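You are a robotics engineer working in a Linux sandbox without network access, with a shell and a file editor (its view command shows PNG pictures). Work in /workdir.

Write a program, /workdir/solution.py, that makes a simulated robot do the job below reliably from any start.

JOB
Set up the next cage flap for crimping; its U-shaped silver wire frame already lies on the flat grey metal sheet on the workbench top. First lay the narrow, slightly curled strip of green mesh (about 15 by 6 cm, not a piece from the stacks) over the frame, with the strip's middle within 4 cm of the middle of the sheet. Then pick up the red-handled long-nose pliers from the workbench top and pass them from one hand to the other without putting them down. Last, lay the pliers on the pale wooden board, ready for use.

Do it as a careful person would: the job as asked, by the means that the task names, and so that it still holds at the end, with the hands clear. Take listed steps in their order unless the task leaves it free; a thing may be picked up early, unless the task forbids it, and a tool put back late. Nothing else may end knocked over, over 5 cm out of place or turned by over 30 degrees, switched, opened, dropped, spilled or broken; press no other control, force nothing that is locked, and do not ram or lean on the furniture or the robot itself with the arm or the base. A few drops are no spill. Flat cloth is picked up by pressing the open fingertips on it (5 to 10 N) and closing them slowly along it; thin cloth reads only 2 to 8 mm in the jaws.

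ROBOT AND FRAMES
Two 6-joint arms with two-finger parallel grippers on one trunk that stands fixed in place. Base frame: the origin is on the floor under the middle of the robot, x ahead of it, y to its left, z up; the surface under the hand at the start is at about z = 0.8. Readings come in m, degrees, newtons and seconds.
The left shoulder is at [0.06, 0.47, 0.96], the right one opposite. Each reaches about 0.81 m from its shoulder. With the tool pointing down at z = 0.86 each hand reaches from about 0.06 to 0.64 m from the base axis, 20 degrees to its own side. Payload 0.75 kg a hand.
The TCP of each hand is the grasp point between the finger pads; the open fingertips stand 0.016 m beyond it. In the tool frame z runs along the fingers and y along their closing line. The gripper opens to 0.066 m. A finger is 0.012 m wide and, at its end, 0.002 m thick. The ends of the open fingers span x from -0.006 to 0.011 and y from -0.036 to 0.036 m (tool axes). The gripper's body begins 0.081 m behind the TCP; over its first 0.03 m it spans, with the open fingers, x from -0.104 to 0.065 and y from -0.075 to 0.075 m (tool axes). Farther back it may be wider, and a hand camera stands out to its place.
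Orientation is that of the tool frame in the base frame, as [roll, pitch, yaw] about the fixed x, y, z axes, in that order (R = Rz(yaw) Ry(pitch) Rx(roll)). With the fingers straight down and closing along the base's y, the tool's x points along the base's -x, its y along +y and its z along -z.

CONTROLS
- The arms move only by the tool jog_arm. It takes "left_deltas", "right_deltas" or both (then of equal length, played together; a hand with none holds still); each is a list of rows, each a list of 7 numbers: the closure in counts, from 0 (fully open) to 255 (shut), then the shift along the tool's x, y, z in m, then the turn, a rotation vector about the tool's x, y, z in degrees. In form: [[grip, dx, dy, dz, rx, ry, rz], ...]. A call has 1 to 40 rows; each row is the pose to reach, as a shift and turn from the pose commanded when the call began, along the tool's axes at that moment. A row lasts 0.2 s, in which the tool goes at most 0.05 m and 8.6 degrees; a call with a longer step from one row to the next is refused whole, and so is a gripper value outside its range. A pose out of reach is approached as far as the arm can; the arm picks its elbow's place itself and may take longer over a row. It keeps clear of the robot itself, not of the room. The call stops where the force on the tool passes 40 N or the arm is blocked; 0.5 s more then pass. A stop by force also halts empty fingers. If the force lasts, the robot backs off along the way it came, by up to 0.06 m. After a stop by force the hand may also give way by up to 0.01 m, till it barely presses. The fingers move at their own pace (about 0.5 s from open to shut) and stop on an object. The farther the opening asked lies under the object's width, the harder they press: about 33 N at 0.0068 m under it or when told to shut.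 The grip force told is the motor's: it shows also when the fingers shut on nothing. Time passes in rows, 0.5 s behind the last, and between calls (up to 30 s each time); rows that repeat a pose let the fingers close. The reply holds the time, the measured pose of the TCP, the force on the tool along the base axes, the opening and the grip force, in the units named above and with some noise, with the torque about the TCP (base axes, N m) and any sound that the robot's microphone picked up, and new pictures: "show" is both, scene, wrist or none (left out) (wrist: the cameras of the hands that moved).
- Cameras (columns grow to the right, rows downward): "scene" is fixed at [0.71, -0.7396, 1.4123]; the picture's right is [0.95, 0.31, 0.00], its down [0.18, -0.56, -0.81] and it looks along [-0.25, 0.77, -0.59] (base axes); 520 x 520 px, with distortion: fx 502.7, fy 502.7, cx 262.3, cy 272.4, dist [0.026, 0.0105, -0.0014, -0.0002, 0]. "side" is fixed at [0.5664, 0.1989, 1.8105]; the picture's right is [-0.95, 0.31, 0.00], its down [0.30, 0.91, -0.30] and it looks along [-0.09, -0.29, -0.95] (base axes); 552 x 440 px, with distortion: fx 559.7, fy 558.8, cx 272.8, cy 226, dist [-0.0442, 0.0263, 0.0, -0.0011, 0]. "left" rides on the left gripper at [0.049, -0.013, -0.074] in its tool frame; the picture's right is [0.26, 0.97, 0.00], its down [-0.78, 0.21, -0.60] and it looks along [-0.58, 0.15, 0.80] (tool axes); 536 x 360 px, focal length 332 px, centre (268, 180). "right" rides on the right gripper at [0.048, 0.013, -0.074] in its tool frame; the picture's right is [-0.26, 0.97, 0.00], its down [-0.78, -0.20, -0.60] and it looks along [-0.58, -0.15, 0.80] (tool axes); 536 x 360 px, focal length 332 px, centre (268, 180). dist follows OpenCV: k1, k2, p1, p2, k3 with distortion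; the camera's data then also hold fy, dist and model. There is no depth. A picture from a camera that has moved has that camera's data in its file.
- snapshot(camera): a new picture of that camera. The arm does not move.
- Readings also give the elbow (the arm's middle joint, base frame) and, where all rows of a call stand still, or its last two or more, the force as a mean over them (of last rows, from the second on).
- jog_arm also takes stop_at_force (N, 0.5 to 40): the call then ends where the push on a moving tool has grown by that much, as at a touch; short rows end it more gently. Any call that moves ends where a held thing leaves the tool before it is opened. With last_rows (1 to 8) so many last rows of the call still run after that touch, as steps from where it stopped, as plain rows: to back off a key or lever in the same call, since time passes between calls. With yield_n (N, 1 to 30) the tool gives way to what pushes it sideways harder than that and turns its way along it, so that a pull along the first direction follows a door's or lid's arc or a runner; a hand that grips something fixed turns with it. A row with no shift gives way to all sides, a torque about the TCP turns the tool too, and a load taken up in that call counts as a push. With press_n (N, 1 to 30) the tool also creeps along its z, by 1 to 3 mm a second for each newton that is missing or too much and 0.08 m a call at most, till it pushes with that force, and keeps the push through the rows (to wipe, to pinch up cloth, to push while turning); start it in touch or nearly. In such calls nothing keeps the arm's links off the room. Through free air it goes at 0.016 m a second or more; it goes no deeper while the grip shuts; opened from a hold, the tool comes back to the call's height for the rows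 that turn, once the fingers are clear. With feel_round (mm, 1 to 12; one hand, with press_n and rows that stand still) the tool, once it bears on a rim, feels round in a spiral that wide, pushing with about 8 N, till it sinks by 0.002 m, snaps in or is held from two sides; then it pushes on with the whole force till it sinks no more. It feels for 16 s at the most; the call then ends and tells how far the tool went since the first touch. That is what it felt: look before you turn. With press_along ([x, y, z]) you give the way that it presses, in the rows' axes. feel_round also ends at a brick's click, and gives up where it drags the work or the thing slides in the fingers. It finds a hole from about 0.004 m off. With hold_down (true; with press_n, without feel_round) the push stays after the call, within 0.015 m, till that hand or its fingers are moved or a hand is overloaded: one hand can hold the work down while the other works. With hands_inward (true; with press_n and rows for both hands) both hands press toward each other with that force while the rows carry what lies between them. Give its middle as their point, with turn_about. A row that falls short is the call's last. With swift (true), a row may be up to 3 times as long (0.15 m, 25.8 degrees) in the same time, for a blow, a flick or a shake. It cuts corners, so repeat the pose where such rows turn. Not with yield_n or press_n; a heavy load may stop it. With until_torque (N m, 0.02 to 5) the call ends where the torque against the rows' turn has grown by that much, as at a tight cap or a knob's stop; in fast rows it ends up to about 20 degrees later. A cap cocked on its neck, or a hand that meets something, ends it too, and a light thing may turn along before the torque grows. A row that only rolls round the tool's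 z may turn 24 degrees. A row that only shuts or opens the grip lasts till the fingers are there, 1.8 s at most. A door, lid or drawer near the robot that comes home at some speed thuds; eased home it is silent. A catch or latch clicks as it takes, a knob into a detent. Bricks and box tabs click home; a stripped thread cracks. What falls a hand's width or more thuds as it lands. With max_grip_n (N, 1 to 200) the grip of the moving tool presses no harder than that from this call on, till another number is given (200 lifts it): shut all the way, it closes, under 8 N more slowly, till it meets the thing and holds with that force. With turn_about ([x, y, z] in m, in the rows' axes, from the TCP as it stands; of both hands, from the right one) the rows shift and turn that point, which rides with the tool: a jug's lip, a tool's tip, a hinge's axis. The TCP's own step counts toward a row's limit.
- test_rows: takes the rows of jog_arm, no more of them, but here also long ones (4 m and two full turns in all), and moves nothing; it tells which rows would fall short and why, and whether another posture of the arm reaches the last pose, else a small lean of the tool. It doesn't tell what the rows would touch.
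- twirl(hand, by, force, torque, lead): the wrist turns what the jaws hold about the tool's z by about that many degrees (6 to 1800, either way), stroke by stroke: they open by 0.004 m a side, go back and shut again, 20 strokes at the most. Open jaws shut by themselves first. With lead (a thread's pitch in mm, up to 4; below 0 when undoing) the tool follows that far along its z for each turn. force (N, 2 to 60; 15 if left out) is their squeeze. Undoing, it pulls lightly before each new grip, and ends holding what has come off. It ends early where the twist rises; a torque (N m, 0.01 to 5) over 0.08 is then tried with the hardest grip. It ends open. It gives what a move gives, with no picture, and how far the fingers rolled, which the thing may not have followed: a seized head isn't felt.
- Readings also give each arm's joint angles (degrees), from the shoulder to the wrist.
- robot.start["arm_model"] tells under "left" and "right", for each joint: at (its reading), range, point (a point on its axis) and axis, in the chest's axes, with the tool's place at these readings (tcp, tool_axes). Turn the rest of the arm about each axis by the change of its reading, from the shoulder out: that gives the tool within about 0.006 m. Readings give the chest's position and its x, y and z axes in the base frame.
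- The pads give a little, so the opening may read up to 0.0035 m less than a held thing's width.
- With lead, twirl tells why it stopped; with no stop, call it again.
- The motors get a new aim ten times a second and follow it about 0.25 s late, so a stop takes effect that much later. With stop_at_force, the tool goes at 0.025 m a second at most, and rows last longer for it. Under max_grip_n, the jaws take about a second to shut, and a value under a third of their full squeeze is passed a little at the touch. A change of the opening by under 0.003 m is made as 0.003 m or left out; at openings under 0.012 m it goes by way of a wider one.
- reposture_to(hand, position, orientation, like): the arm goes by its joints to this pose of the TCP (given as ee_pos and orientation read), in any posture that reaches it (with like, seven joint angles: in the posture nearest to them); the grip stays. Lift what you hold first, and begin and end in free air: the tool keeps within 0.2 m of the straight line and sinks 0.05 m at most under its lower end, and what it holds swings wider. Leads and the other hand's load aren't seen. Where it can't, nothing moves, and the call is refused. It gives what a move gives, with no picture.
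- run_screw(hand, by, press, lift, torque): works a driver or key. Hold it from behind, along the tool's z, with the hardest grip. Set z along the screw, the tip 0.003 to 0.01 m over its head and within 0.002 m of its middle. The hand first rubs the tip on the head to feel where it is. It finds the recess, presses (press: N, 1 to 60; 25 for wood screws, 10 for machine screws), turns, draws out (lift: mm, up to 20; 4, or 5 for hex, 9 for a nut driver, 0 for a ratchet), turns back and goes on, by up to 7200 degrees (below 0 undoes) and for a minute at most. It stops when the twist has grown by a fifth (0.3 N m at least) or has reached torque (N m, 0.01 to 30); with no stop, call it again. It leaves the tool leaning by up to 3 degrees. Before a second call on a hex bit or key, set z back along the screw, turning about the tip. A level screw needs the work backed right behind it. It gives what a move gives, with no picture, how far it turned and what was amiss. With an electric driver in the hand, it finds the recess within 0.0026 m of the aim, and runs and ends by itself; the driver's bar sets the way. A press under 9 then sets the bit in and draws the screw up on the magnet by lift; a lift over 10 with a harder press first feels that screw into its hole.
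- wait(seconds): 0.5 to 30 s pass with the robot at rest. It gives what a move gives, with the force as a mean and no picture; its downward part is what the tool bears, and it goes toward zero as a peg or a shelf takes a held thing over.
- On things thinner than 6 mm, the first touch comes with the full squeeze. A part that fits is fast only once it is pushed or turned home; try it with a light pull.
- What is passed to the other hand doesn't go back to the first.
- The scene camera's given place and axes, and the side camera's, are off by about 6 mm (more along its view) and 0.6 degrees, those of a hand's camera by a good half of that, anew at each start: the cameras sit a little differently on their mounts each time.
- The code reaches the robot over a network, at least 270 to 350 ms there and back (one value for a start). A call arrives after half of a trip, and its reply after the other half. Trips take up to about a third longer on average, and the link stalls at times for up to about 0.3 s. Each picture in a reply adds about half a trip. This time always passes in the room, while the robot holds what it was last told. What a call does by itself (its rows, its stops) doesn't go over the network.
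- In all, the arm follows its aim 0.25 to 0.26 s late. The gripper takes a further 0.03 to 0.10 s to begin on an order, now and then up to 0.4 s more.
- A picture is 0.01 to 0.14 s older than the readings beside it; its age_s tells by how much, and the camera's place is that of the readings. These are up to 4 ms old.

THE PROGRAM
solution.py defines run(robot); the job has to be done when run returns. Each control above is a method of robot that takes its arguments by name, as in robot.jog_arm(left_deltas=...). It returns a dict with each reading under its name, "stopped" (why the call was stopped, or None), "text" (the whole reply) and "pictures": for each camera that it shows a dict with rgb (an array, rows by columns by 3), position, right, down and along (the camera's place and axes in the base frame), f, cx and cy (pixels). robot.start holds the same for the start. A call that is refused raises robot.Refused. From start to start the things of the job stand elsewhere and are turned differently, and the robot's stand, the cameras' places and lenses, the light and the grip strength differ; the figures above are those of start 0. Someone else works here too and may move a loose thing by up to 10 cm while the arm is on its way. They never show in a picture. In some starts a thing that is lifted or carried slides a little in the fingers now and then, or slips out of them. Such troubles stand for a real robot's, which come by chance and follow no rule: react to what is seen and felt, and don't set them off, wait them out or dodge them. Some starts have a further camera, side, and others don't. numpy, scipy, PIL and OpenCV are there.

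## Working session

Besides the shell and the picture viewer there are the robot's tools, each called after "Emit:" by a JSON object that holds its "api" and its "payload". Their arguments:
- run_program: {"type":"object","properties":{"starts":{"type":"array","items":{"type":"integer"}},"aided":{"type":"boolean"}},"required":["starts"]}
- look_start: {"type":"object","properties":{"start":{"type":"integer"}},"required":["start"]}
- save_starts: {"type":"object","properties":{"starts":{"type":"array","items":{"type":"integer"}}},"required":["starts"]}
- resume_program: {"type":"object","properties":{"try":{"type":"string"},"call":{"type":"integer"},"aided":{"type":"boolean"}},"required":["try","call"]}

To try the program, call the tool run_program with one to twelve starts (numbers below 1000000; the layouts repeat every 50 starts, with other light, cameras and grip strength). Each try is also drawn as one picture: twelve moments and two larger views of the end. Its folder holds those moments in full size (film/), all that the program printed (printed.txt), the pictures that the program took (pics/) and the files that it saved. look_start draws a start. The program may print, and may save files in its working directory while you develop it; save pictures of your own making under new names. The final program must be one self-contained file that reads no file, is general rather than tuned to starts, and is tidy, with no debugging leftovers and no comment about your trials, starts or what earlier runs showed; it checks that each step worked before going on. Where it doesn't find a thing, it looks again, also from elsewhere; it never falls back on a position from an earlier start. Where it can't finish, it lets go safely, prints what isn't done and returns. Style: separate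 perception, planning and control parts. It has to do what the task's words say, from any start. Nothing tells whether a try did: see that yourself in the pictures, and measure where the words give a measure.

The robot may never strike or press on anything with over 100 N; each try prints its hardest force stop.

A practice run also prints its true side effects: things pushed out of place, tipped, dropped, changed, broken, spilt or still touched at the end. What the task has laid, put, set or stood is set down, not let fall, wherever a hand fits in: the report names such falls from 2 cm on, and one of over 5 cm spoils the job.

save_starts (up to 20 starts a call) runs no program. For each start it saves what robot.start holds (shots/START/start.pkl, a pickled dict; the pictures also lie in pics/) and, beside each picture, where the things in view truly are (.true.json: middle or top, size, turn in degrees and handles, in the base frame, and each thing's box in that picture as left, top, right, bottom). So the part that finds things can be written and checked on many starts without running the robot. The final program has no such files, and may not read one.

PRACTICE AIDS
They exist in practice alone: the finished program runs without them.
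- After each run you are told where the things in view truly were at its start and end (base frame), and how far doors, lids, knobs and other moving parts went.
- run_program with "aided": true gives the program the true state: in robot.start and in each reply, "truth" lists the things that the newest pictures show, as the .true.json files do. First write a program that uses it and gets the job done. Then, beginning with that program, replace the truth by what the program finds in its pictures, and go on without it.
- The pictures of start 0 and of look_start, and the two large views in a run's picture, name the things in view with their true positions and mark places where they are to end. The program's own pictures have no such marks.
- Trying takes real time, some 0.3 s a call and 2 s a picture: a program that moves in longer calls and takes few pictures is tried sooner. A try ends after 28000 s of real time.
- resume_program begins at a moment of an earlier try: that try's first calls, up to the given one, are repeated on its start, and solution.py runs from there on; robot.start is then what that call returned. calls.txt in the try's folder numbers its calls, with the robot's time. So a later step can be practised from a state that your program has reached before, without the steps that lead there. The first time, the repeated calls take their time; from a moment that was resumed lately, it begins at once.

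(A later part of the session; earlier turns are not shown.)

```bash
cd /workdir && cat src/g_job.py
```

```text
# ======================================================================================
# Control: the job, step by step
# ======================================================================================

# Poses for looking over the bench, as x, y, z, yaw and tilt; the further ones are for a second look.
ROUNDS = {"left": [(0.30, 0.30, 1.05, -90, -5), (0.40, 0.10, 1.0, 60, 0), (0.52, 0.15, 0.98, -40, 25),
                   (0.22, 0.18, 1.08, 0, -10)],
          "right": [(0.24, -0.03, 1.0, 0, -10), (0.37, -0.15, 1.0, 90, -10), (0.38, -0.10, 1.0, -70, 0),
                    (0.54, -0.14, 0.98, 35, 25)]}
FURTHER_ROUNDS = {"left": [(0.42, 0.30, 1.04, 0, 10), (0.45, 0.12, 1.02, -20, 5), (0.28, 0.10, 1.0, -110, -10)],
                  "right": [(0.40, -0.25, 1.06, 0, 10), (0.45, -0.10, 1.02, 20, 5), (0.28, -0.10, 1.0, 110, -10)]}
RESTS = {"left": (0.22, 0.38, 1.08, 0, -10), "right": (0.24, -0.33, 1.08, 0, -10)}
VIEW_DISTANCES = {"sheet": 0.33, "board": 0.3, "strip": 0.22, "pliers": 0.2}
STRIP_SQUEEZE, STRIP_WIDTHS = 6, (0.052, 0.064)


def tool_pose(x, y, z, yaw, tilt):
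    return Pose(np.array([x, y, z]), tool_axes(yaw, tilt))


def apart(one, other):
    return np.linalg.norm(one.p[:2] - other.p[:2])


@dataclass(frozen=True)
class Load:
    """What a hand grips: the tool's pose in the thing's frame, and how the fingers stand on it."""
    name: str
    hold: Pose
    opening: float
    squeeze: float
    widths: tuple

    @staticmethod
    def of_pliers(grip):
        return Load("pliers", grip.hold, grip.site.opening, grip.site.squeeze, grip.site.widths)


class Job:
    """Does the steps in their order; each is checked, and tried anew from a fresh look if it fails."""

    def __init__(self, robot):
        self.rig = Rig(robot)
        self.arms = self.rig.arms
        self.things, self.clutter = {}, None
        self.loads = {}
        self.resting = set()
        self.strip_place = self.board_seen_by = None
        self.first_hand = self.second_hand = self.taking = None
        self.to_do = ["lay the strip over the frame", "pass the pliers from hand to hand", "lay the pliers on the board"]

    def planner(self, moving=None):
        return Planner(self.rig.calibration, self.things, self.clutter, moving)

    # ---- Hands -------------------------------------------------------------------------

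    def rest(self, hand):
        """Take an empty hand up and out of the way."""
        arm = self.arms[hand]
        if hand not in self.resting:
            if arm.pose.p[2] < BENCH_Z + 0.09:
                self.back_off(arm)
            arm.swing(tool_pose(*RESTS[hand]))
            self.resting.add(hand)
        if arm.closure:
            arm.open_to(FULL_OPENING)

    def use(self, hand):
        """This hand's arm, with the other hand out of its way."""
        self.rest(OTHER[hand])
        self.resting.discard(hand)
        return self.arms[hand]

    @staticmethod
    def back_off(arm):
        """Draw the fingers up, and then back along themselves."""
        pose = arm.pose
        arm.trace([pose.shifted(0.012 * UP - 0.01 * pose.R[:, 2]), pose.shifted(0.04 * UP - 0.04 * pose.R[:, 2])], 0.008)

    def let_go(self, arm):
        arm.open_to(self.loads[arm.hand].opening)
        del self.loads[arm.hand]
        self.back_off(arm)
        arm.open_to(FULL_OPENING)

    def grasp(self, arm, load):
        """Shut the fingers on a thing and check that it is as wide as it should be."""
        self.loads[arm.hand] = load
        arm.squeeze(load.squeeze)
        self.check_hold(arm)

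    def check_hold(self, arm):
        load = self.loads[arm.hand]
        if not load.widths[0] < arm.width < load.widths[1]:
            raise Trouble(f"the {arm.hand} hand reads {arm.width * 1000:.0f} mm on the {load.name}")

    def carry(self, arm, goal):
        """Take the held thing to a pose in the air."""
        load = self.loads[arm.hand]
        arm.arrive(goal @ load.hold, load.hold.inverse().apply(STRIP_POINTS if load.name == "strip" else PLIERS_POINTS))
        self.check_hold(arm)

    def set_down(self, arm, goal):
        """Lower the held thing till it rests in this pose, and let go of it."""
        load = self.loads[arm.hand]
        above = (goal @ load.hold).shifted(0.012 * UP)
        arm.trace([above], 0.008)
        arm.settle(above, 0.003, 0.004, 2)
        arm.lower_onto(goal @ load.hold)
        self.things[load.name] = goal
        self.let_go(arm)

    def recover(self):
        """Set down whatever is held where it is, and take both hands away."""
        if len(self.loads) == 2:
            giver = self.arms[self.first_hand]
            self.let_go(giver if giver.closure < 255 else self.arms[OTHER[giver.hand]])
        for hand, load in list(self.loads.items()):
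            arm = self.arms[hand]
            below = self.things[load.name] = self.resting_pose(load.name, arm.pose @ load.hold.inverse())
            aloft = arm.pose.p[2] > (below @ load.hold).p[2] + 0.015
            if aloft:
                arm.squeeze(load.squeeze)
            if aloft and arm.width > 0.002:
                if load.name == "pliers" and hand != self.first_hand:
                    self.second_hand = hand
                self.set_down(arm, below)
            else:
                self.let_go(arm)
        for hand in sorted(HANDS, key=lambda hand: hand == self.first_hand):
            self.rest(hand)

    def withdraw(self):
        for _ in range(4):
            try:
                return self.recover()
            except Trouble as trouble:
                print(f"While withdrawing, {trouble}.")

    def persist(self, step, tries):
        """Repeat a step until it tells that it is done."""
        reasons = ["it took too many moves"]
        for _ in range(tries):
            try:
                if step():
                    return
            except Trouble as trouble:
                reasons.append(str(trouble))
                print(f"Trying again: {trouble}.")
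                self.withdraw()
                if reasons[-4:].count(reasons[-1]) == 4:
                    break
        raise Trouble(reasons[-1])

    # ---- Looking -----------------------------------------------------------------------

    def look_round(self, rounds):
        shots = []
        for hand in HANDS:
            arm = self.use(hand)
            for place in rounds[hand]:
                arm.swing(tool_pose(*place))
                shots.append(self.rig.shoot(hand))
            self.rest(hand)
            shots.append(self.rig.shoot(hand))
        return shots + [self.rig.shoot(camera) for camera in self.rig.room_cameras]

    def note(self, name, sights, near=None):
        """Look for a thing in these sights and keep its pose; tells whether it is there."""
        pose, score = PATTERNS[name].search(sights, near)
        if score > PATTERNS[name].enough:
            self.things[name] = pose
        return score > PATTERNS[name].enough

    def survey(self):
        """Calibrate the hands and find the things of the job and what else stands about."""
        shots = [self.rig.shoot(hand) for hand in HANDS]
        for rounds in (ROUNDS, FURTHER_ROUNDS):
            shots += self.look_round(rounds)
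            for hand in HANDS:
                self.rig.calibration.learn_tips(hand, [shot.picture for shot in shots if shot.camera == hand])
            sights = self.rig.sights(shots)
            missing = [name for name in PATTERNS if not self.note(name, sights)]
            if not missing:
                self.clutter = clutter_heights(sights, self.things)
                return True
        raise Trouble(f"no {' and no '.join(missing)} could be seen")

    def search_everywhere(self, name):
        for hand in HANDS:
            self.rest(hand)
        if not self.note(name, self.rig.room_sights(), self.things[name].p):
            if not any(self.note(name, self.rig.sights(self.look_round(rounds))) for rounds in (ROUNDS, FURTHER_ROUNDS)):
                raise Trouble(f"the {name} could not be seen")

    def inspect(self, hand, name):
        """Look at a thing from above, following it if it has moved; gives the shot that shows it."""
        for _ in range(4):
            last = self.things[name]
            middle = last.apply(HANDLES_MIDDLE if name == "pliers" else np.zeros(3))
            self.use(hand).swing(self.planner().viewpoint(hand, middle, VIEW_DISTANCES[name]))
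            shot = self.rig.shoot(hand)
            if not self.note(name, [self.rig.sight(shot)], middle):
                self.search_everywhere(name)
            elif apart(self.things[name], last) < 0.035:
                return shot
        raise Trouble(f"the {hand} hand's camera did not find the {name}")

    def has_moved(self, name, hand):
        """Look whether the sheet or the board is still in its place, and note its new one if not."""
        sights = self.rig.room_sights() + [self.rig.sight(self.rig.shoot(hand, learn=False))]
        pose, score = PATTERNS[name].search(sights, self.things[name].p)
        if score < PATTERNS[name].match(sights, self.things[name], 0.015, 0.0015, (-3.0, 0.0, 3.0))[1] + 0.1:
            return False
        self.things[name] = pose
        return True

    def resting_pose(self, name, pose):
        """The pose in which a thing would lie level on what is under it."""
        middle = pose.apply(PLIERS_MIDDLE if name == "pliers" else np.zeros(3))
        support = max(height * (covers(self.things[base], size, middle) > 0) for base, size, height in
                      (("sheet", SHEET_SIZE, 0.004), ("board", BOARD_SIZE, BOARD_HEIGHT)))
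        return flat_pose(*pose.p[:2], BENCH_Z + support + (PLIERS if name == "pliers" else STRIP_WIRES).height, pose.yaw)

    def measure_strip(self, shot, reach):
        pose = fit_strip(self.rig.sight(shot), self.resting_pose("strip", self.things["strip"]), reach)
        if pose is None:
            raise Trouble("the strip's wires did not show where they were expected")
        self.things["strip"] = pose
        return pose

    def measure_pliers(self, shots):
        guess = self.resting_pose("pliers", self.things["pliers"])
        pose = fit_pliers(self.rig.sights(shots), guess, (0.008, 0.008, 0.001), (1.0, 1.0, 6.0))
        if pose is None:
            raise Trouble("the pliers' handles did not show where they were expected")
        self.things["pliers"] = self.resting_pose("pliers", pose)
        return self.things["pliers"]

    def held_pliers(self, shots, guess):
        sights = self.rig.sights(shots)
        guess = PLIERS.match(sights[:1], guess, 0.03, 0.0015, np.arange(-9.0, 9.1, 3.0))[0]
        pose = fit_pliers(sights, guess, 0.008, 5.0)
        if pose is None:
            raise Trouble("the pliers' handles did not show in the other hand")
        return pose

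    # ---- The strip ---------------------------------------------------------------------

    def find_frame(self):
        """Note the strip's place on the sheet: along it, halfway from its middle to the frame's."""
        sight = self.rig.sight(self.inspect("right", "sheet"))
        x, y, _ = np.clip(frame_middle(sight, self.things["sheet"]) / 2, -0.012, 0.012)
        self.strip_place = flat_pose(x, y, STRIP_WIRES.height + 0.002, 0.0)
        return True

    def take_strip(self, arm, hold):
        """Come down over the strip, lining the fingers up with its edges, and grip it."""
        for height in (0.05, 0.02, 0.02, 0.02):
            before = self.things["strip"]
            arm.swing((before @ hold).shifted(height * UP))
            arm.settle((before @ hold).shifted(height * UP), 0.003 if height > 0.03 else 0.0012)
            tool = self.measure_strip(self.rig.shoot(arm.hand), (0.005, 0.03)) @ hold
            if apart(self.things["strip"], before) > 0.009:
                raise Trouble("the strip is not where it was")
            if height < 0.03 and abs((arm.pose.p - tool.p) @ tool.R[:, 1]) < 0.0012:
                break
        if not arm.lower_onto(tool.shifted(0.002 * UP)):
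            raise Trouble("the fingers did not get down beside the strip")
        self.grasp(arm, Load("strip", hold, FULL_OPENING, STRIP_SQUEEZE, STRIP_WIDTHS))

    def move_strip(self):
        """Move the strip once; tells whether it then lies over the frame."""
        hand = self.planner("strip").strip_move(self.things["sheet"] @ self.strip_place)[0]
        self.measure_strip(self.inspect(hand, "strip"), 0.016)
        chosen, hold, goal = self.planner("strip").strip_move(self.things["sheet"] @ self.strip_place)
        if chosen != hand:
            return False
        arm = self.arms[hand]
        self.take_strip(arm, hold)
        arm.trace([arm.pose.shifted(0.04 * UP)], 0.008)
        self.carry(arm, goal.shifted(0.03 * UP))
        on_sheet = self.things["sheet"].inverse() @ goal
        if self.has_moved("sheet", hand) and np.linalg.norm(on_sheet.p) < 0.04:
            goal = self.things["sheet"] @ on_sheet
            self.carry(arm, goal.shifted(0.03 * UP))
        self.set_down(arm, goal)
        return self.strip_is_laid()

    def strip_is_laid(self):
        sight = self.rig.sight(self.inspect("right", "sheet"))
        return self.note("strip", [sight], self.things["sheet"].p) and apart(self.things["strip"], self.things["sheet"]) < 0.03

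    # ---- The pliers --------------------------------------------------------------------

    def plan_pliers(self, hand):
        move = self.planner().pliers_move(hand, to_pass=not self.second_hand)
        return replace(move, cost=move.cost + 6 * (self.first_hand == OTHER[hand]))

    def choose_hand(self):
        """The best move on the pliers and a shot of them; each hand judges its reach by its own camera."""
        hands, moves, shots = [self.second_hand] if self.second_hand else HANDS, {}, {}
        while True:
            moves.update({hand: self.plan_pliers(hand) for hand in hands if hand not in shots})
            hand = min(hands, key=lambda hand: (moves[hand].cost, hand in shots))
            if hand in shots:
                return moves[hand], shots[hand]
            if self.board_seen_by != (self.second_hand or OTHER[hand]):
                self.board_seen_by = self.second_hand or OTHER[hand]
                self.inspect(self.board_seen_by, "board")
            shots[hand] = self.inspect(hand, "pliers")
            self.measure_pliers([shots[hand]])
            moves[hand] = self.plan_pliers(hand)

    def last_look(self, grip, shot):
        """Look at the pliers from close by, the way that the fingers will come, and plan the move anew."""
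        before = self.measure_pliers([shot])
        direction = before.yaw + grip.site.direction + grip.skew
        self.use(grip.hand).swing(self.planner().viewpoint(grip.hand, before.apply(HANDLES_MIDDLE), 0.16, direction))
        if apart(self.measure_pliers([shot, self.rig.shoot(grip.hand)]), before) > 0.012:
            raise Trouble("the pliers are not where they were")
        return self.plan_pliers(grip.hand)

    def take_pliers(self, grip):
        """Come down on the pliers as they lie, and grip them."""
        arm, tool = self.arms[grip.hand], self.things["pliers"] @ grip.hold
        arm.open_to(grip.site.opening)
        if grip.site.lift:
            forward = heading(self.things["pliers"].yaw + grip.site.direction + grip.skew / 2)
            there = any(arm.glide_to(tool.shifted(grip.site.lift * UP), forward) for _ in range(4))
        else:
            arm.swing(tool.shifted(0.035 * UP - 0.01 * tool.R[:, 2]))
            arm.trace([tool.shifted(0.02 * UP)], 0.005)
            arm.settle(tool.shifted(0.02 * UP), 0.002, 0.005)
            there = arm.lower_onto(tool, 0.005)
        if not there:
            raise Trouble("the fingers did not get down beside the pliers")
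        self.first_hand = grip.hand
        self.grasp(arm, Load.of_pliers(grip))

    def pick_pliers(self):
        """Pick the pliers up and give the grip, or slide them nearer to that and give None."""
        move, shot = self.choose_hand()
        if np.isfinite(move.cost):
            move = self.last_look(move.grip, shot)
        if not np.isfinite(move.cost):
            raise Trouble("the pliers lie out of reach")
        arm = self.arms[move.grip.hand]
        self.take_pliers(move.grip)
        if move.way is None:
            arm.trace([arm.pose.shifted(0.05 * UP)], 0.008)
            self.check_hold(arm)
            return move.grip
        if move.way:
            arm.trace([pose.shifted(0.006 * UP) for pose in move.way[1:]], 0.008)
        self.things["pliers"] = move.goal
        self.let_go(arm)
        return None

    def pass_pliers(self):
        """Bring the pliers from the bench through one hand into the other; tells whether they got there."""
        if self.second_hand:
            return True
        giving = self.pick_pliers()
        if giving is None:
            return False
        planner = self.planner()
        taking = planner.taking(giving)[1]
        giver, taker = self.arms[giving.hand], self.arms[taking.hand]
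        self.carry(giver, planner.meeting(giving, taking))
        self.resting.discard(taker.hand)
        pliers = giver.pose @ giving.hold.inverse()
        aslant = bearing((pliers @ taking.hold).R[:, 2]) * 0.4
        taker.swing(planner.viewpoint(taker.hand, pliers.apply(HANDLES_MIDDLE), 0.24, aslant))
        shots = [self.rig.shoot(taker.hand)]
        tool = self.held_pliers(shots, pliers) @ taking.hold
        taker.arrive(tool.shifted(-0.045 * tool.R[:, 2]))
        shots.append(self.rig.shoot(taker.hand))
        tool = (self.held_pliers(shots, pliers) @ taking.hold).shifted(-PASS_DEPTH * UP)
        if tool.R[:, 2] @ giver.pose.R[:, 2] > np.cos(np.radians(PASS_ANGLE - 8)):
            raise Trouble("the pliers hang too far askew for the other hand")
        taker.open_to(taking.site.opening)
        taker.trace([tool.shifted(-0.024 * tool.R[:, 2])], 0.005)
        taker.settle(tool.shifted(-0.024 * tool.R[:, 2]), 0.0015, 0.002)
        taker.trace([tool], 0.004)
        taker.settle(tool, 0.0025, 0.0025, 1)
        self.grasp(taker, Load.of_pliers(taking))
        self.taking = taking
        self.let_go(giver)
        self.check_hold(taker)
        self.second_hand = taker.hand
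        self.rig.shoot(giver.hand)
        giver.swing(planner.viewpoint(giver.hand, pliers.apply(HANDLES_MIDDLE), 0.24, -aslant))
        self.rig.shoot(giver.hand)
        return True

    def lay_pliers(self):
        """Lay the pliers on the board, picking them up again if they were lost; tells whether they lie there."""
        if self.second_hand not in self.loads and self.pliers_are_laid():
            return True
        grip = self.taking if self.second_hand in self.loads else self.pick_pliers()
        if grip is None:
            return False
        arm = self.use(grip.hand)
        for _ in range(3):
            goal = self.planner().laying(grip)[1]
            if goal is None:
                raise Trouble("the board is out of reach")
            self.carry(arm, goal.shifted(0.03 * UP))
            if not self.has_moved("board", grip.hand):
                break
        self.set_down(arm, goal)
        return self.pliers_are_laid()

    def pliers_are_laid(self):
        shot = self.inspect(self.second_hand, "board")
        if not self.note("pliers", [self.rig.sight(shot)], self.things["pliers"].p):
            return False
        return covers(self.things["board"], BOARD_SIZE, self.measure_pliers([shot]).apply(PLIERS_POINTS)).min() > -0.005

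    # ---- The whole job -----------------------------------------------------------------

    def do(self):
        self.persist(self.survey, 2)
        self.persist(self.find_frame, 3)
        steps = list(zip(self.to_do, (self.move_strip, self.pass_pliers, self.lay_pliers), (8, 14, 8)))
        for words, step, tries in steps:
            self.persist(step, tries)
            self.to_do.remove(words)
        self.to_do.append("make sure that the strip still lies over the frame")
        self.persist(lambda: self.strip_is_laid() or self.move_strip(), 4)


def run(robot):
    job = Job(robot)
    try:
        job.do()
        print("Done: the strip lies over the frame, and the pliers changed hands and lie on the board.")
    except Trouble as trouble:
        print(f"Not done: {'; '.join(job.to_do)}. In the end {trouble}.")
    finally:
        job.withdraw()
```

```bash
cd /workdir && cat src/a_head.py src/b_geom.py src/f_rig.py
```

```text
"""Set up the next cage flap: mesh strip onto the wire frame, pliers hand to hand and onto the board.

The file has four parts: geometry (arm and camera models), perception, planning and control.
Lengths are in metres and angles in degrees, all in the robot's base frame.
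"""
import itertools
from dataclasses import dataclass, replace
from functools import cached_property

import cv2
import numpy as np
from scipy.optimize import least_squares
from scipy.spatial.transform import Rotation

BENCH_Z = 0.80
UP = np.array([0.0, 0.0, 1.0])
HANDS = ("left", "right")


class Trouble(Exception):
    """A step did not work out; the message tells what was seen or felt."""


# ======================================================================================
# Geometry
# ======================================================================================

def rot(vector):
    """Rotation matrix of a rotation vector given in degrees."""
    return cv2.Rodrigues(np.radians(np.asarray(vector, float)))[0]


def rotvec(matrix):
    return Rotation.from_matrix(matrix).as_rotvec(degrees=True)


def wrap(angle, period=360.0):
    return (angle + period / 2) % period - period / 2


def heading(angle):
    """Level unit vector at this angle from the base's x."""
    return np.array([np.cos(np.radians(angle)), np.sin(np.radians(angle)), 0.0])


def bearing(vector):
    return float(np.degrees(np.arctan2(vector[1], vector[0])))


@dataclass(frozen=True)
class Pose:
    p: np.ndarray
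    R: np.ndarray

    def __matmul__(self, other):
        return Pose(self.p + self.R @ other.p, self.R @ other.R)

    def inverse(self):
        return Pose(-self.R.T @ self.p, self.R.T)

    def apply(self, points):
        return np.asarray(points, float) @ self.R.T + self.p

    def shifted(self, offset):
        return Pose(self.p + offset, self.R)

    def at_height(self, z):
        return Pose(np.array([self.p[0], self.p[1], z]), self.R)

    def toward(self, other, share):
        turn = rot(share * rotvec(other.R @ self.R.T))
        return Pose(self.p + share * (other.p - self.p), turn @ self.R)

    @property
    def yaw(self):
        return bearing(self.R[:, 0])


def flat_pose(x, y, z, yaw):
    """Pose of a thing that lies level, its long axis at this yaw."""
    return Pose(np.array([x, y, z], float), rot([0, 0, yaw]))


def tool_axes(yaw, tilt=0.0, roll=0.0):
    """Fingers down, then leaning by tilt toward the heading yaw; the camera is on the rear side."""
    return rot([0, 0, yaw]) @ rot([0, -tilt, 0]) @ rot([roll, 0, 0]) @ np.diag([-1.0, 1.0, -1.0])


class ArmModel:
    """Kinematics of one arm in the angles (heading, shoulder, elbow, roll, pitch, spin)."""

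    JOINTS = [0, 1, 3, 4, 5, 6]
    AXES = np.eye(3)[[2, 1, 1, 0, 1, 0]]
    FLANGE = np.array([[0.0, 0.0, 1.0], [0.0, 1.0, 0.0], [-1.0, 0.0, 0.0]])

    def __init__(self, start, hand):
        model = start["arm_model"][hand]
        chest = Pose(np.array(start["chest position"]), np.array(start["chest axes"]).T)
        shoulder, elbow, wrist = chest.apply(np.array(model["point"])[[1, 3, 5]])
        tool = chest @ Pose(np.array(model["tcp"]), np.array(model["tool_axes"]).T)
        self.shoulder = shoulder
        self.upper = np.linalg.norm(elbow - shoulder)
        self.fore = np.linalg.norm(wrist - elbow)
        self.hand = np.linalg.norm(tool.p - wrist)
        angles = self.solve(tool)
        given_axes = np.array(model["axis"])[self.JOINTS] @ chest.R.T
        self.signs = np.sign(np.sum(self.chain(angles)[1] * given_axes, axis=1))
        self.zero = angles - self.signs * np.array(model["at"])[self.JOINTS]
        ends = self.signs[:, None] * np.array(model["range"])[self.JOINTS] + self.zero[:, None]
        self.low, self.high = ends.min(axis=1), ends.max(axis=1)

    def from_readings(self, readings, position):
        """The angles from the joints' readings, refined by the finer reading of the tool's position."""
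        angles = self.signs * np.array(readings)[self.JOINTS] + self.zero
        tool, axes, points = self.chain(angles)
        levers = np.radians(np.cross(axes, tool.p - points))
        return angles + levers @ np.linalg.solve(levers.T @ levers + 1e-6 * np.eye(3), position - tool.p)

    def to_readings(self, angles):
        readings = np.zeros(7)
        readings[self.JOINTS] = (angles - self.zero) * self.signs
        return readings

    def chain(self, angles):
        """The tool's pose, and the direction of and a point on each joint's axis."""
        links = (0.0, self.upper, self.fore, 0.0, 0.0, self.hand)
        R, p, axes, points = np.eye(3), self.shoulder, [], []
        for axis, angle, link in zip(self.AXES, angles, links):
            axes.append(R @ axis)
            points.append(p)
            R = R @ rot(axis * angle)
            p = p + link * R[:, 0]
        return Pose(p, R @ self.FLANGE), np.array(axes), np.array(points)

    def pose(self, angles):
        return self.chain(angles)[0]

    def slack(self, pose):
        """How much farther the wrist could go from the shoulder than this pose asks."""
        wrist = pose.p - self.hand * pose.R[:, 2]
        return self.upper + self.fore - np.linalg.norm(wrist - self.shoulder)

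    def solve(self, pose):
        """Elbow-up angles of a pose; of one out of reach, those of the arm stretched toward it."""
        w = pose.p - self.hand * pose.R[:, 2] - self.shoulder
        cosine = (w @ w - self.upper ** 2 - self.fore ** 2) / (2 * self.upper * self.fore)
        elbow = np.arccos(np.clip(cosine, -1, 1))
        shoulder = -np.arctan2(w[2], np.hypot(w[0], w[1])) - np.arctan2(
            self.fore * np.sin(elbow), self.upper + self.fore * np.cos(elbow))
        arm = np.array([bearing(w), np.degrees(shoulder), np.degrees(elbow)])
        m = (rot([0, 0, arm[0]]) @ rot([0, arm[1] + arm[2], 0])).T @ pose.R @ self.FLANGE.T
        wrist = [np.arctan2(m[1, 0], -m[2, 0]), np.arccos(np.clip(m[0, 0], -1, 1)),
                 np.arctan2(m[0, 1], m[0, 2])]
        return np.r_[arm, np.degrees(wrist)]

    def in_range(self, angles, margin):
        return bool(np.all(angles > self.low + margin) and np.all(angles < self.high - margin))


class View:
    """A picture together with the pose of the camera that took it."""

    def __init__(self, picture, pose=None):
        self.rgb = np.ascontiguousarray(picture["rgb"])
        self.focal = np.array([picture["f"], picture.get("fy", picture["f"])])
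        self.centre = np.array([picture["cx"], picture["cy"]])
        self.dist = np.array(picture.get("dist", np.zeros(5)), float)
        if pose is None:
            u, _, vt = np.linalg.svd(np.array([picture[k] for k in ("right", "down", "along")]).T)
            pose = Pose(np.array(picture["position"], float), u @ vt)
        self.pose = pose

    def project(self, points):
        """Pixels of points; those behind the camera or far to its side get pixels off the picture."""
        c = (np.asarray(points, float) - self.pose.p) @ self.pose.R
        flat = np.clip(c[..., :2] / np.maximum(c[..., 2:], 1e-4), -2, 2)
        if self.dist.any():
            k1, k2, p1, p2, k3 = self.dist
            x, y = flat[..., 0], flat[..., 1]
            r2 = np.minimum(x * x + y * y, 1.0)
            radial = 1 + r2 * (k1 + r2 * (k2 + r2 * k3))
            flat = np.stack([x * radial + 2 * p1 * x * y + p2 * (r2 + 2 * x * x),
                             y * radial + p1 * (r2 + 2 * y * y) + 2 * p2 * x * y], axis=-1)
        return flat * self.focal + self.centre

    def rays(self, pixels):
        """Unit vectors from the camera through pixels."""
        flat = cv2.undistortPoints(((pixels - self.centre) / self.focal)[:, None], np.eye(3), self.dist)
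        rays = np.c_[flat[:, 0], np.ones(len(pixels))] @ self.pose.R.T
        return rays / np.linalg.norm(rays, axis=1, keepdims=True)

    def sample(self, image, points):
        """The image's values where a 2-D array of points appears; zero off the picture."""
        return cv2.remap(image, self.project(points).astype(np.float32), None, cv2.INTER_LINEAR)


# ======================================================================================
# Control: moving the arms and using the cameras
# ======================================================================================

class Arm:
    """Moves one hand to true poses, making up for its joint offsets and its friction.

    A joint trails its aim by a lag that depends on the way it last turned. The lags start from
    typical values and are measured anew whenever the hand settles in free air.
    """

    TYPICAL_LAG = np.array([[0.1, -0.3, 0.0, 0.15, 0.15, 0.15], [-0.15, -2.6, -0.7, -0.2, -0.25, -0.25]])
    LAG_GAP = np.array([[0.2, 1.5, 0.4, 0.25, 0.3, 0.25], [0.35, 3.3, 0.9, 0.6, 0.55, 0.5]])
    DEAD_BAND = np.array([0.06, 0.08, 0.12, 0.25, 0.2, 0.3])

    def __init__(self, rig, hand):
        self.rig, self.hand, self.calibration = rig, hand, rig.calibration
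        self.model = rig.calibration.models[hand]
        self.closure = 0
        self.lose_track()

    @property
    def angles(self):
        reply = self.rig.reply
        return self.model.from_readings(reply[f"{self.hand}_joint angles"], reply[f"{self.hand}_ee_pos"])

    @property
    def pose(self):
        return self.calibration.tool(self.hand, self.angles)

    @property
    def width(self):
        return self.rig.reply[f"{self.hand}_width"]

    def lose_track(self):
        """After a stop the robot's commanded pose is not known; take it to be where the arm is."""
        self.aim, self.rising = self.angles, np.ones(6, bool)
        self.lag, self.in_step = self.TYPICAL_LAG.copy(), False

    def get_in_step(self):
        """Give the robot an absolute pose that holds the arm still, so that its command is known again."""
        if self.in_step:
            return
        aim = self.angles + self.TYPICAL_LAG.mean(axis=0)
        pose = self.model.pose(aim)
        try:
            self.rig.call("reposture_to", hand=self.hand, position=pose.p.tolist(),
                          orientation=Rotation.from_matrix(pose.R).as_euler("xyz", degrees=True).tolist(),
                          like=self.model.to_readings(aim).tolist())
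            self.aim = aim
        except self.rig.robot.Refused:
            pass
        self.in_step = True

    def send(self, aims, **options):
        """Command these joint aims, as rows of tool poses."""
        poses, last = [], self.aim
        for aim in aims:
            before, after = self.model.pose(last), self.model.pose(aim)
            parts = int(max(np.linalg.norm(after.p - before.p) / 0.04,
                            np.linalg.norm(rotvec(after.R @ before.R.T)) / 7.0)) + 1
            poses += [last + (aim - last) * k / parts for k in range(1, parts + 1)]
            last = aim
        for first in range(0, len(poses), 40):
            origin = self.model.pose(self.aim).inverse()
            steps = [origin @ self.model.pose(aim) for aim in poses[first:first + 40]]
            rows = [[self.closure, *step.p.tolist(), *rotvec(step.R).tolist()] for step in steps]
            try:
                reply = self.rig.call("jog_arm", **{f"{self.hand}_deltas": rows}, **options)
            except self.rig.robot.Refused as refusal:
                self.lose_track()
                raise Trouble(f"a move of the {self.hand} hand was refused: {refusal}")
            self.aim = poses[first:first + 40][-1]
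            if reply["stopped"] or "out of reach" in reply["text"]:
                self.lose_track()
                raise Trouble(f"the {self.hand} hand was stopped: {reply['stopped'] or 'out of reach'}")

    def follow(self, path):
        """Take the joints through these read angles."""
        self.get_in_step()
        at, aim, aims = self.angles, self.aim, []
        for angles in path:
            moves = np.abs(angles - at) > self.DEAD_BAND
            self.rising = np.where(moves, angles > at, self.rising)
            at = np.where(moves, angles, at)
            aim = np.where(moves, angles + np.where(self.rising, *self.lag), aim)
            aim = np.clip(aim, self.model.low + 0.3, self.model.high - 0.3)
            aim[2] = max(aim[2], 3.0)
            aims.append(aim)
        self.send(aims)

    def swing(self, pose, load=None):
        """Go to a pose through free air, all joints turning evenly; neither hand nor load dips on the way."""
        points = TOOL_POINTS if load is None else np.vstack([TOOL_POINTS, load])
        floor = min(end.apply(points)[:, 2].min() for end in (self.pose, pose))
        start, goal = self.angles, self.calibration.readings_for(self.hand, pose)
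        steps = max(np.linalg.norm(pose.p - self.pose.p) / 0.03, np.abs(goal - start).max() / 6.0)
        shares = np.linspace(0, 1, int(steps * (1.0 if load is None else 1.5)) + 3)[1:]
        path = [start + (goal - start) * (share + share ** 2 * (3 - 2 * share)) / 2 for share in shares]
        for angles in path[:-1]:
            lowest = min(self.calibration.tool(self.hand, angles).apply(points), key=lambda point: point[2])
            lever = np.linalg.norm(lowest[:2] - self.model.shoulder[:2])
            angles[1] -= np.degrees(max(floor - 0.002 - lowest[2], 0.0) / lever)
        self.follow(path)
        self.note_lag()

    def trace(self, poses, step=0.01):
        """Go through poses in straight lines, by this much a row."""
        path = []
        for start, end in zip([self.pose] + poses, poses):
            steps = int(max(np.linalg.norm(end.p - start.p) / step,
                            np.linalg.norm(rotvec(end.R @ start.R.T)) / (300 * step))) + 1
            path += [start.toward(end, k / steps) for k in range(1, steps + 1)]
        self.follow([self.calibration.readings_for(self.hand, pose) for pose in path])

    def note_lag(self):
        typical = np.where(self.rising, *self.TYPICAL_LAG)
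        lag = np.clip(self.aim - self.angles, typical - 2.5, typical + 2.5)
        gap = np.clip(np.where(self.rising, lag - self.lag[1], self.lag[0] - lag), *self.LAG_GAP)
        self.lag = np.where(self.rising, [lag, lag - gap], [lag + gap, lag])

    def settle(self, pose, level=0.002, upright=0.005, tries=3):
        """Correct the hand, which is near this pose and free in the air, until it is within these tolerances."""
        for _ in range(tries):
            self.note_lag()
            here = self.pose
            miss, turn = here.p - pose.p, np.linalg.norm(rotvec(here.R @ pose.R.T))
            if np.linalg.norm(miss[:2]) < level and abs(miss[2]) < upright and turn < 1.5:
                return
            self.trace([pose.shifted(miss[2] * UP) if -upright < miss[2] < 0 else pose], 0.005)
        self.note_lag()

    def lower_onto(self, pose, press=0.003):
        """Go down to a pose that lies on the bench, aiming this much lower; tells whether the hand got there."""
        for depth in (press, press + 0.007):
            self.trace([pose.shifted(-depth * UP)], 0.004)
            if self.pose.p[2] < pose.p[2] + 0.003:
                break
        return self.pose.p[2] < pose.p[2] + 0.002 + press

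    def glide_to(self, pose, forward):
        """Reach out to a pose in short, level steps, so that no joint turns back; tells whether its height is true.

        A step back comes first, to measure the lags for the way home.
        """
        self.swing(pose.shifted(0.024 * UP - 0.022 * forward))
        for back, up in ((0.037, 0.027), (0.025, 0.012), (0.015, 0.004), (0.007, 0.0005), (0.0, 0.0)):
            self.trace([pose.shifted(up * UP - back * forward)], 0.004)
            self.note_lag()
        return abs(self.pose.p[2] - pose.p[2]) < 0.0013

    def arrive(self, pose, load=None):
        self.swing(pose, load)
        self.settle(pose)

    def open_to(self, width):
        self.get_in_step()
        self.closure = int(round(255 * (1 - np.clip(width / FULL_OPENING, 0, 1))))
        self.send([self.aim] * 2)

    def squeeze(self, force):
        """Shut the fingers with this force; a gentle grip takes longer."""
        self.get_in_step()
        self.closure = 255
        self.send([self.aim] * (4 if force > 30 else 7), max_grip_n=force)


@dataclass(frozen=True)
class Shot:
    """A picture, with each arm's angles and opening at its time."""
    camera: str
    picture: dict
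    postures: dict


class Rig:
    """The robot with its newest readings, its calibration, its two arms and its cameras."""

    def __init__(self, robot):
        self.robot, self.reply = robot, robot.start
        self.calibration = Calibration(robot.start, {hand: ArmModel(robot.start, hand) for hand in HANDS})
        self.arms = {hand: Arm(self, hand) for hand in HANDS}
        self.room_cameras = [name for name in robot.start["pictures"] if name not in HANDS]
        self.room_poses = {}

    def call(self, control, **arguments):
        self.reply = getattr(self.robot, control)(**arguments)
        return self.reply

    def shoot(self, camera, learn=True):
        """Take a picture; that of an empty hand in free air also improves the calibration."""
        picture = self.robot.snapshot(camera=camera)["pictures"][camera]
        if learn and camera in HANDS:
            self.calibration.learn(camera, self.arms[camera].angles, picture)
        return Shot(camera, picture, {hand: (arm.angles, arm.width) for hand, arm in self.arms.items()})

    def sight(self, shot):
        """A shot, placed by the calibration as it stands."""
        parts = {hand: arm_parts(self.calibration, hand, *shot.postures[hand]) for hand in HANDS}
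        if shot.camera in HANDS:
            pose = self.calibration.camera(shot.camera, shot.postures[shot.camera][0])[0]
            return Sight(shot.picture, pose, parts[shot.camera][:2] + parts[OTHER[shot.camera]])
        if shot.camera not in self.room_poses:
            self.room_poses[shot.camera] = self.calibration.fixed_view(shot.picture).pose
        return Sight(shot.picture, self.room_poses[shot.camera], parts["left"] + parts["right"])

    def sights(self, shots):
        return [self.sight(shot) for shot in shots]

    def room_sights(self):
        return self.sights([self.shoot(camera) for camera in self.room_cameras])
```

```bash
cd /workdir && cat src/e_plan.py; cat dev/log.py dev/brief.py
```

```text
# ======================================================================================
# Planning
# ======================================================================================

OTHER = {"left": "right", "right": "left"}
TOOL_POINTS = np.vstack([*fingers(flat_pose(0, 0, 0, 0), 0.026), GRIPPER, (GRIPPER + [0.003, 0, 0.016]) / 2,
                         [0, 0, -0.22] + 0.05 * CUBE])
PLIERS_POINTS = np.array([[u, side * v, -PLIERS_HEIGHT] for side in (1, -1) for u, v in
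                          [(0.052, 0.002), (0.025, 0.006), (0.0, 0.01), (-0.03, 0.017), (-0.065, 0.026), (-0.1, 0.025)]])
PLIERS_MIDDLE = np.array([-0.024, 0.0, 0.0])
STRIP_POINTS = np.c_[block(STRIP_SIZE, 0.03), np.full(15, -STRIP_WIRES.height)]
PASS_HEIGHT = BENCH_Z + 0.056
PASS_ANGLE = 88.0
PASS_DEPTH = 0.007


@dataclass(frozen=True)
class Site:
    """A place to grip the pliers, in their frame: how the fingers lean there, and how far above the bench they end."""
    u: float
    v: float
    direction: float
    opening: float
    tilts: tuple = (10, 20, 30, 38, 44, 50, 54, 57)
    squeeze: float = 200
    widths: tuple = (0.007, 0.016)
    lift: float = 0.0
    dislike: float = 0.0


@dataclass(frozen=True)
class Grip:
    hand: str
    site: Site
    tilt: float
    skew: float = 0.0

    @cached_property
    def hold(self):
        """The tool's pose in the pliers' frame; the fingers' lowest corner is level with their underside."""
        axes = tool_axes(self.site.direction + self.skew, self.tilt)
        pad, corner = axes @ [0.005, 0.0, 0.011], axes @ [0.010, 0.0, 0.016]
        return Pose(np.array([self.site.u - pad[0], self.site.v - pad[1], -PLIERS_HEIGHT - corner[2]]), axes)


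@dataclass(frozen=True)
class Move:
    """A grip on the lying pliers; with a way (poses of the tool), they are slid to the goal and not lifted."""
    cost: float = np.inf
    grip: Grip = None
    way: list = None
    goal: Pose = None


def cheapest(moves):
    return min(moves, key=lambda move: move.cost, default=Move())


# Two hands fit on one handle if they lean away from each other, and each holds the pliers level.
END = Site(-0.075, -0.0203, 5.0, 0.026, (20, 30, 38, 44, 50, 56))
NECK = Site(-0.043, -0.0138, 194.0, 0.021, (20, 32, 38, 44, 51))
# By the head or a handle's tail, far pliers can be steered over the bench to where a hand can pick them up.
STEER_SITES = (Site(0.011, 0.0, 180.0, 0.034, squeeze=14, widths=(0.011, 0.026), lift=0.0015),
               Site(0.019, 0.0, 180.0, 0.034, squeeze=10, widths=(0.009, 0.024), lift=0.0015, dislike=1.5),
               Site(-0.086, -0.0205, 0.0, 0.028, squeeze=14, widths=(0.006, 0.016)),
               Site(-0.086, 0.0205, 0.0, 0.028, squeeze=14, widths=(0.006, 0.016), dislike=1.0))
# The thin, tapering nose holds only square between the very fingertips, for a straight tug. Fingers that
# come askew must skim the bench, or it ducks under them; their pinch then turns the pliers square.
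TUG_SITES = tuple(Site(u, 0.0, 180.0, 0.03, squeeze=7, widths=(0.002, 0.02), lift=0.003, dislike=dislike)
                  for u, dislike in ((0.028, 0.0), (0.033, 0.3), (0.038, 0.8), (0.043, 1.8), (0.047, 3.0)))
TURN_SITES = tuple(replace(site, squeeze=5, lift=0.0005, dislike=site.dislike + 1.0) for site in TUG_SITES)
SKEWS = (0, -10, 10, -20, 20, -30, 30, -40, 40)


def strip_hold(direction, tilt):
    """The tool's pose in the strip's frame: a finger on each long edge, at the crown of its arch."""
    axes = tool_axes(direction, tilt)
    return Pose(-axes @ [0.0025, 0.0, 0.007], axes)


def best(options, what):
    """The option of least cost, from pairs of cost and option."""
    cost, option = min(options, key=lambda pair: pair[0], default=(np.inf, None))
    if not np.isfinite(cost):
        raise Trouble(f"there is no way to {what}")
    return option


class Planner:
    """Chooses hands, grips and poses for the bench as it stands; each choice has a cost."""

    def __init__(self, calibration, things, clutter, moving=None):
        self.calibration, self.things = calibration, things
        grid = bench_grid(*BENCH_AREA, MAP_STEP / 3)[::3, ::3]
        heights = clutter
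        for name, size, height in (("sheet", SHEET_SIZE, 0.003), ("board", BOARD_SIZE, BOARD_HEIGHT),
                                   ("strip", STRIP_SIZE, 0.02)):
            if name != moving:
                heights = np.maximum(heights, height * (covers(things[name], size, grid) > 0))
        self.heights = cv2.dilate(heights, np.ones((7, 7)))
        self.layings = {}

    def ground(self, points):
        cells = ((points[:, :2] - np.min(BENCH_AREA, axis=1)) / MAP_STEP).astype(int)
        return self.heights[tuple(np.clip(cells, 0, np.array(self.heights.shape) - 1).T)]

    def crowding(self, points):
        """The cost of points that reach down into things on the bench."""
        ground = self.ground(points)
        return 0.5 * np.sum((ground > 0) * ramp(ground + BENCH_Z - points[:, 2], -0.004, 0.006))

    def strain(self, hand, pose):
        """The cost of an arm that is near full stretch, near a joint's end or near a straight wrist."""
        model = self.calibration.models[hand]
        if model.slack(pose) <= 0.001:
            return np.inf
        angles = self.calibration.readings_for(hand, pose)
        _, _, elbow, roll, pitch, spin = angles
        if not model.in_range(angles, 1.0) or pitch < 6:
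            return np.inf
        return (4 * ramp(elbow, 45, 10) ** 2 + 8 * ramp(elbow, 22, 6) + ramp(elbow, 130, 165) + ramp(pitch, 25, 6)
                + ramp(pitch, 110, 126) + ramp(max(abs(roll), abs(spin)), 130, 175))

    def effort(self, hand, pose):
        strain = self.strain(hand, pose)
        return strain + self.crowding(pose.apply(TOOL_POINTS)) if np.isfinite(strain) else strain

    def viewpoint(self, hand, target, distance, direction=None):
        """A pose from which the hand's camera sees a place well, between and above the fingertips."""
        outward = bearing(target - self.calibration.models[hand].shoulder)
        mount = self.calibration.mount(hand)
        ray = mount.R @ [0.0, -0.15, 1.0]
        seen = mount.p + np.outer(np.array([1.0, 1.2, 1.5, 2.0]) * distance, ray / np.linalg.norm(ray))
        options = []
        for turn, tilt, (farther, point) in itertools.product((0, 25, -25, 50, -50), range(-10, 51, 10), enumerate(seen)):
            axes = tool_axes((outward if direction is None else direction) + turn, tilt)
            pose = Pose(target - axes @ point, axes)
            if pose.p[2] > target[2] + 0.075:
                cost = abs(turn) / 30 + abs(tilt - 5) / 30 + 0.6 * farther + self.strain(hand, pose)
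                options.append((cost + 0.2 * self.crowding(pose.apply(TOOL_POINTS)), pose))
        return best(options, f"look at {target.round(2)} with the {hand} hand")

    def strip_move(self, goal):
        """The hand, its hold and where it lays the strip: at the goal, else where the other hand gets on with it."""
        strip, options = self.things["strip"], []
        midway = [flat_pose(x, y, BENCH_Z + STRIP_WIRES.height, yaw) for x, y, yaw in itertools.product(
            (0.36, 0.42), np.arange(-0.15, 0.16, 0.03), range(0, 360, 45))]
        midway = [pose for pose in midway if not self.ground(pose.apply(STRIP_POINTS)).any()
                  and np.linalg.norm(pose.p - strip.p) > 0.04]
        for hand, direction, tilt in itertools.product(HANDS, (0, 180), (0, -10, 10, 20, 30, 40)):
            hold = strip_hold(direction, tilt)
            cost = self.strain(hand, strip @ hold) + abs(tilt) / 25
            if np.isfinite(cost):
                options += [(cost + self.effort(hand, pose @ hold), (hand, hold, pose))
                            for pose in (goal, goal @ flat_pose(0, 0, 0, 180))]
                options += [(cost + 6 + self.strain(hand, pose @ hold) + 10 * np.linalg.norm(pose.p - goal.p),
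                             (hand, hold, pose)) for pose in midway]
        return best(options, "bring the strip to the sheet")

    @cached_property
    def board_places(self):
        """Poses of the pliers on the board, with a cost for nearness to its edges, least first."""
        board, places = self.things["board"], []
        for du, dv, yaw in itertools.product(np.arange(-0.09, 0.091, 0.015), np.arange(-0.03, 0.031, 0.015), range(0, 360, 15)):
            pose = board @ flat_pose(du, dv, PLIERS_HEIGHT, yaw) @ flat_pose(*-PLIERS_MIDDLE, 0)
            margin = covers(board, BOARD_SIZE, pose.apply(PLIERS_POINTS)).min()
            if margin > 0.004:
                places.append((2 * ramp(margin, 0.035, 0.0) ** 2 + 15 * np.hypot(du, dv), pose))
        return sorted(places, key=lambda place: place[0])

    def laying(self, grip):
        """The cost of laying the pliers on the board with this grip, and the pose to lay them in."""
        if grip not in self.layings:
            found = (np.inf, None)
            for cost, pose in self.board_places:
                if cost < found[0]:
                    found = min(found, (cost + self.effort(grip.hand, pose @ grip.hold), pose), key=lambda pair: pair[0])
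            self.layings[grip] = found
        return self.layings[grip]

    def taking(self, grip):
        """The cost of going on with the other hand from this grip, and that hand's grip."""
        site = NECK if grip.site == END else END
        grips = [Grip(OTHER[grip.hand], site, tilt) for tilt in site.tilts if tilt + grip.tilt >= PASS_ANGLE]
        return min([(self.laying(other)[0] + abs(other.tilt - 44) / 20, other) for other in grips],
                   key=lambda pair: pair[0], default=(np.inf, None))

    def meeting(self, giving, taking):
        """Where the pliers change hands: in easy reach of both, and over the bare bench."""
        side, options = 1 if giving.hand == "right" else -1, []
        for x, y, direction in itertools.product(np.arange(0.36, 0.57, 0.04), np.arange(-0.15, 0.16, 0.025), range(60, 121, 10)):
            pose = flat_pose(x, y, PASS_HEIGHT, side * direction - giving.site.direction)
            cost = self.strain(giving.hand, pose @ giving.hold) + self.strain(taking.hand, pose @ taking.hold)
            if np.isfinite(cost):
                tool = pose @ taking.hold
                cost += self.strain(taking.hand, tool.shifted(-0.045 * tool.R[:, 2])) + abs(direction - 90) / 100
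                options.append((cost + self.crowding(pose.at_height(BENCH_Z + 0.007).apply(PLIERS_POINTS)) / 2, pose))
        return best(options, "pass the pliers from hand to hand")

    def grips(self, hand, sites, skews):
        """The three best grips at these sites on the pliers as they lie."""
        grips = [Grip(hand, site, tilt, skew) for site in sites for tilt in site.tilts for skew in skews]
        moves = [Move(self.effort(hand, self.things["pliers"] @ grip.hold) + grip.site.dislike + (grip.skew / 22) ** 2
                      + ramp(grip.tilt, 40, 60), grip) for grip in grips]
        return [move for move in sorted(moves, key=lambda move: move.cost)[:3] if np.isfinite(move.cost)]

    def squared(self, grip):
        """The pliers' pose once this grip has turned them square to the fingers."""
        return self.things["pliers"] @ grip.hold @ replace(grip, skew=0.0).hold.inverse()

    def sliding(self, grip, goal):
        """The move that slides the pliers to a goal; the fingers may stand up as they go."""
        square, start, shares = replace(grip, skew=0.0), self.squared(grip), np.linspace(0, 1, 13)
        short, moves = wrap(goal.yaw - start.yaw), []
        for turn, last_tilt in itertools.product((short, short - 360 * np.sign(short)), {grip.tilt, 45, 35, 25, 10}):
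            if last_tilt <= grip.tilt and abs(turn) < 200:
                places = [flat_pose(*start.p + share * (goal.p - start.p), start.yaw + share * turn) for share in shares]
                way = [place @ replace(square, tilt=grip.tilt + share * (last_tilt - grip.tilt)).hold
                       for place, share in zip(places, shares)]
                effort = np.mean([self.effort(grip.hand, pose) for pose in way])
                if np.isfinite(effort):
                    angles = [self.calibration.readings_for(grip.hand, pose) for pose in way]
                    scrape = np.mean([self.crowding(place.apply(PLIERS_POINTS)) for place in places])
                    if np.abs(np.diff(angles, axis=0)).max() < 30:
                        moves.append(Move(effort + 3 * scrape + (grip.tilt - last_tilt) / 60, grip, way, goal))
        return cheapest(moves)

    def steering(self, hand, onward):
        """The move that steers the pliers toward where this hand can take one of the onward grips."""
        pliers, chosen = self.things["pliers"], self.grips(hand, STEER_SITES, SKEWS)
        places = [flat_pose(x, y, pliers.p[2], yaw) @ flat_pose(*-PLIERS_MIDDLE, 0) for x, y, yaw in itertools.product(
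            np.arange(0.42, 0.70, 0.03), np.arange(-0.18, 0.19, 0.03), range(0, 360, 15))]
        places = [pose for pose in places if not self.ground(pose.apply(PLIERS_POINTS * [1.15, 1.6, 1])).any()]
        if not chosen or not places:
            return Move()
        marks = np.array([pose.apply(PLIERS_POINTS[[0, 5]]).ravel() for pose in [pliers] + places])
        distances = 6 * np.linalg.norm(marks[:, None] - marks[None, 1:], axis=2)
        picking = np.array([min(cost + 2 * self.effort(hand, pose @ grip.hold) for grip, cost in onward.items())
                            for pose in places])
        costs = distances[0] + np.minimum(picking, 2 + np.min(2 * distances[1:] + picking, axis=1))
        found = Move()
        for taking, k in itertools.product(chosen, np.argsort(costs)[:150]):
            if taking.cost + costs[k] < found.cost and distances[0, k] > 0.2:
                move = self.sliding(taking.grip, places[k])
                found = cheapest([found, replace(move, cost=move.cost + taking.cost + costs[k])])
        return found

    def tugging(self, hand):
        """The move that draws the pliers straight in by the nose, or that first turns them square for it."""
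        chosen, moves = self.grips(hand, TUG_SITES, SKEWS[:1]) + self.grips(hand, TURN_SITES, SKEWS[1:]), []
        for taking, length in itertools.product(chosen, (0.02, 0.04, 0.06)):
            square = self.squared(taking.grip)
            move = self.sliding(taking.grip, square @ flat_pose(length, 0, 0, 0))
            move = replace(move, cost=move.cost + taking.cost + 40 * (0.06 - length))
            moves.append(replace(move, way=[], goal=square) if taking.grip.skew else move)
        return cheapest(moves)

    def pliers_move(self, hand, to_pass):
        """This hand's best next move on the lying pliers, whether it is to pass them on or to lay them."""
        grips = [Grip(hand, site, tilt) for site in (END, NECK) for tilt in site.tilts]
        costs = [(self.taking if to_pass else self.laying)(grip)[0] + abs(grip.tilt - 42) / 20 for grip in grips]
        onward = {grip: cost for grip, cost in zip(grips, costs) if np.isfinite(cost)}
        if not onward:
            return Move()
        least = min(onward.values())
        found = cheapest(Move(cost + self.effort(hand, self.things["pliers"] @ grip.hold), grip)
                         for grip, cost in onward.items())
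        if found.cost > least + 2:
            move = self.steering(hand, {grip: cost for grip, cost in onward.items() if 38 <= grip.tilt <= 44} or onward)
            found = cheapest([found, replace(move, cost=move.cost + 1.5)])
        if found.cost > least + 8:
            move = self.tugging(hand)
            found = cheapest([found, replace(move, cost=move.cost + least + 8)])
        return found


# ---- development logging ----
import pickle,traceback
np.set_printoptions(suppress=True,linewidth=200,precision=1)
NOTES=[]
def note(*a):
    NOTES.append(' '.join(str(x) for x in a))
class Logged:
    def __init__(s,robot):
        s._r=robot; s.start=robot.start; s.Refused=robot.Refused; s.log=[('start',{},robot.start)]
    def __getattr__(s,name):
        def f(**kw):
            r=getattr(s._r,name)(**kw); s.log.append((name,kw,r))
            odd=[l for l in r['text'].split('\n') if l!='taken' and not l.startswith(('left_','right_','time_s','chest','left joints allow','right joints allow'))]
            if odd: note('   !',len(s.log)-1,name,odd)
            return r
        return f
    def save(s): pickle.dump(s.log,open('log.pkl','wb'))
def fmt(x):
    if isinstance(x,Pose): return f'({x.p[0]:.3f},{x.p[1]:.3f},{x.p[2]:.3f} y{x.yaw:.0f} t{np.degrees(np.arccos(min(1,abs(x.R[2,2])))):.0f})'
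    if isinstance(x,Grip): return f"[{x.hand[0]} {'END' if x.site==END else 'NECK' if x.site==NECK else (x.site.u,x.site.v)} t{x.tilt} k{x.skew}]"
    if isinstance(x,Move): return f'Move {x.cost:.1f} {fmt(x.grip)} {fmt(x.goal)}'
    if isinstance(x,Arm): return x.hand[0]
    if isinstance(x,(float,np.floating)): return f'{x:.4g}'
    if isinstance(x,tuple): return '<'+' '.join(fmt(y) for y in x)+'>'
    if isinstance(x,list): return f'[{len(x)}]'
    if isinstance(x,(Shot,Sight,np.ndarray,dict)): return '.'
    return str(x)
LOG=[None]
def spy(cls,name,extra=None):
    f=getattr(cls,name)
    def g(self,*a,**k):
        try: r=f(self,*a,**k)
        except Trouble as e:
            note(len(LOG[0].log)-1,name,*map(fmt,a),'RAISED',e); raise
        note(len(LOG[0].log)-1,name,*map(fmt,a),'->',fmt(r),extra(self,*a) if extra else ''); return r
    setattr(cls,name,g)
def _e(arm,pose):
    h=arm.pose; return f"err {pose.R.T@(h.p-pose.p)*1e3} dz {(h.p-pose.p)[2]*1e3:.1f} {np.linalg.norm(rotvec(h.R@pose.R.T)):.1f} F {arm.rig.reply[arm.hand+'_ft_force']} e{arm.angles[2]:.0f} p{arm.angles[4]:.0f}"
spy(Arm,'trace',lambda s,p,*a:_e(s,p[-1])); spy(Arm,'swing',lambda s,p,*a:_e(s,p)); spy(Arm,'squeeze',lambda s,*a:f'w{s.width*1e3:.1f} z{s.pose.p[2]*1e3:.1f}')
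spy(Pattern,'search',lambda s,*a:s.cue.__name__)
for n in ('strip_move','meeting'): spy(Planner,n)
for n in ('last_look','choose_hand','measure_strip','measure_pliers','held_pliers','has_moved','strip_is_laid','pliers_are_laid','set_down','search_everywhere'): spy(Job,n)
_run=run
def run(robot):
    robot=LOG[0]=Logged(robot)
    try: _run(robot)
    except Exception: print(traceback.format_exc()[-900:])
    finally:
        robot.save(); open('notes.txt','w').write('\n'.join(NOTES)+'\n')
import sys,glob,re
for d in sorted(glob.glob(f'/workdir/runs/{sys.argv[1]}*')):
    print('==',d.split('/')[-1])
    for l in open(d+'/notes.txt'):
        if re.search(sys.argv[2] if len(sys.argv)>2 else 'RAISED|!|last_look|squeeze|has_moved|is_laid|are_laid|everywhere',l): print('  ',l.strip()[:200])
```

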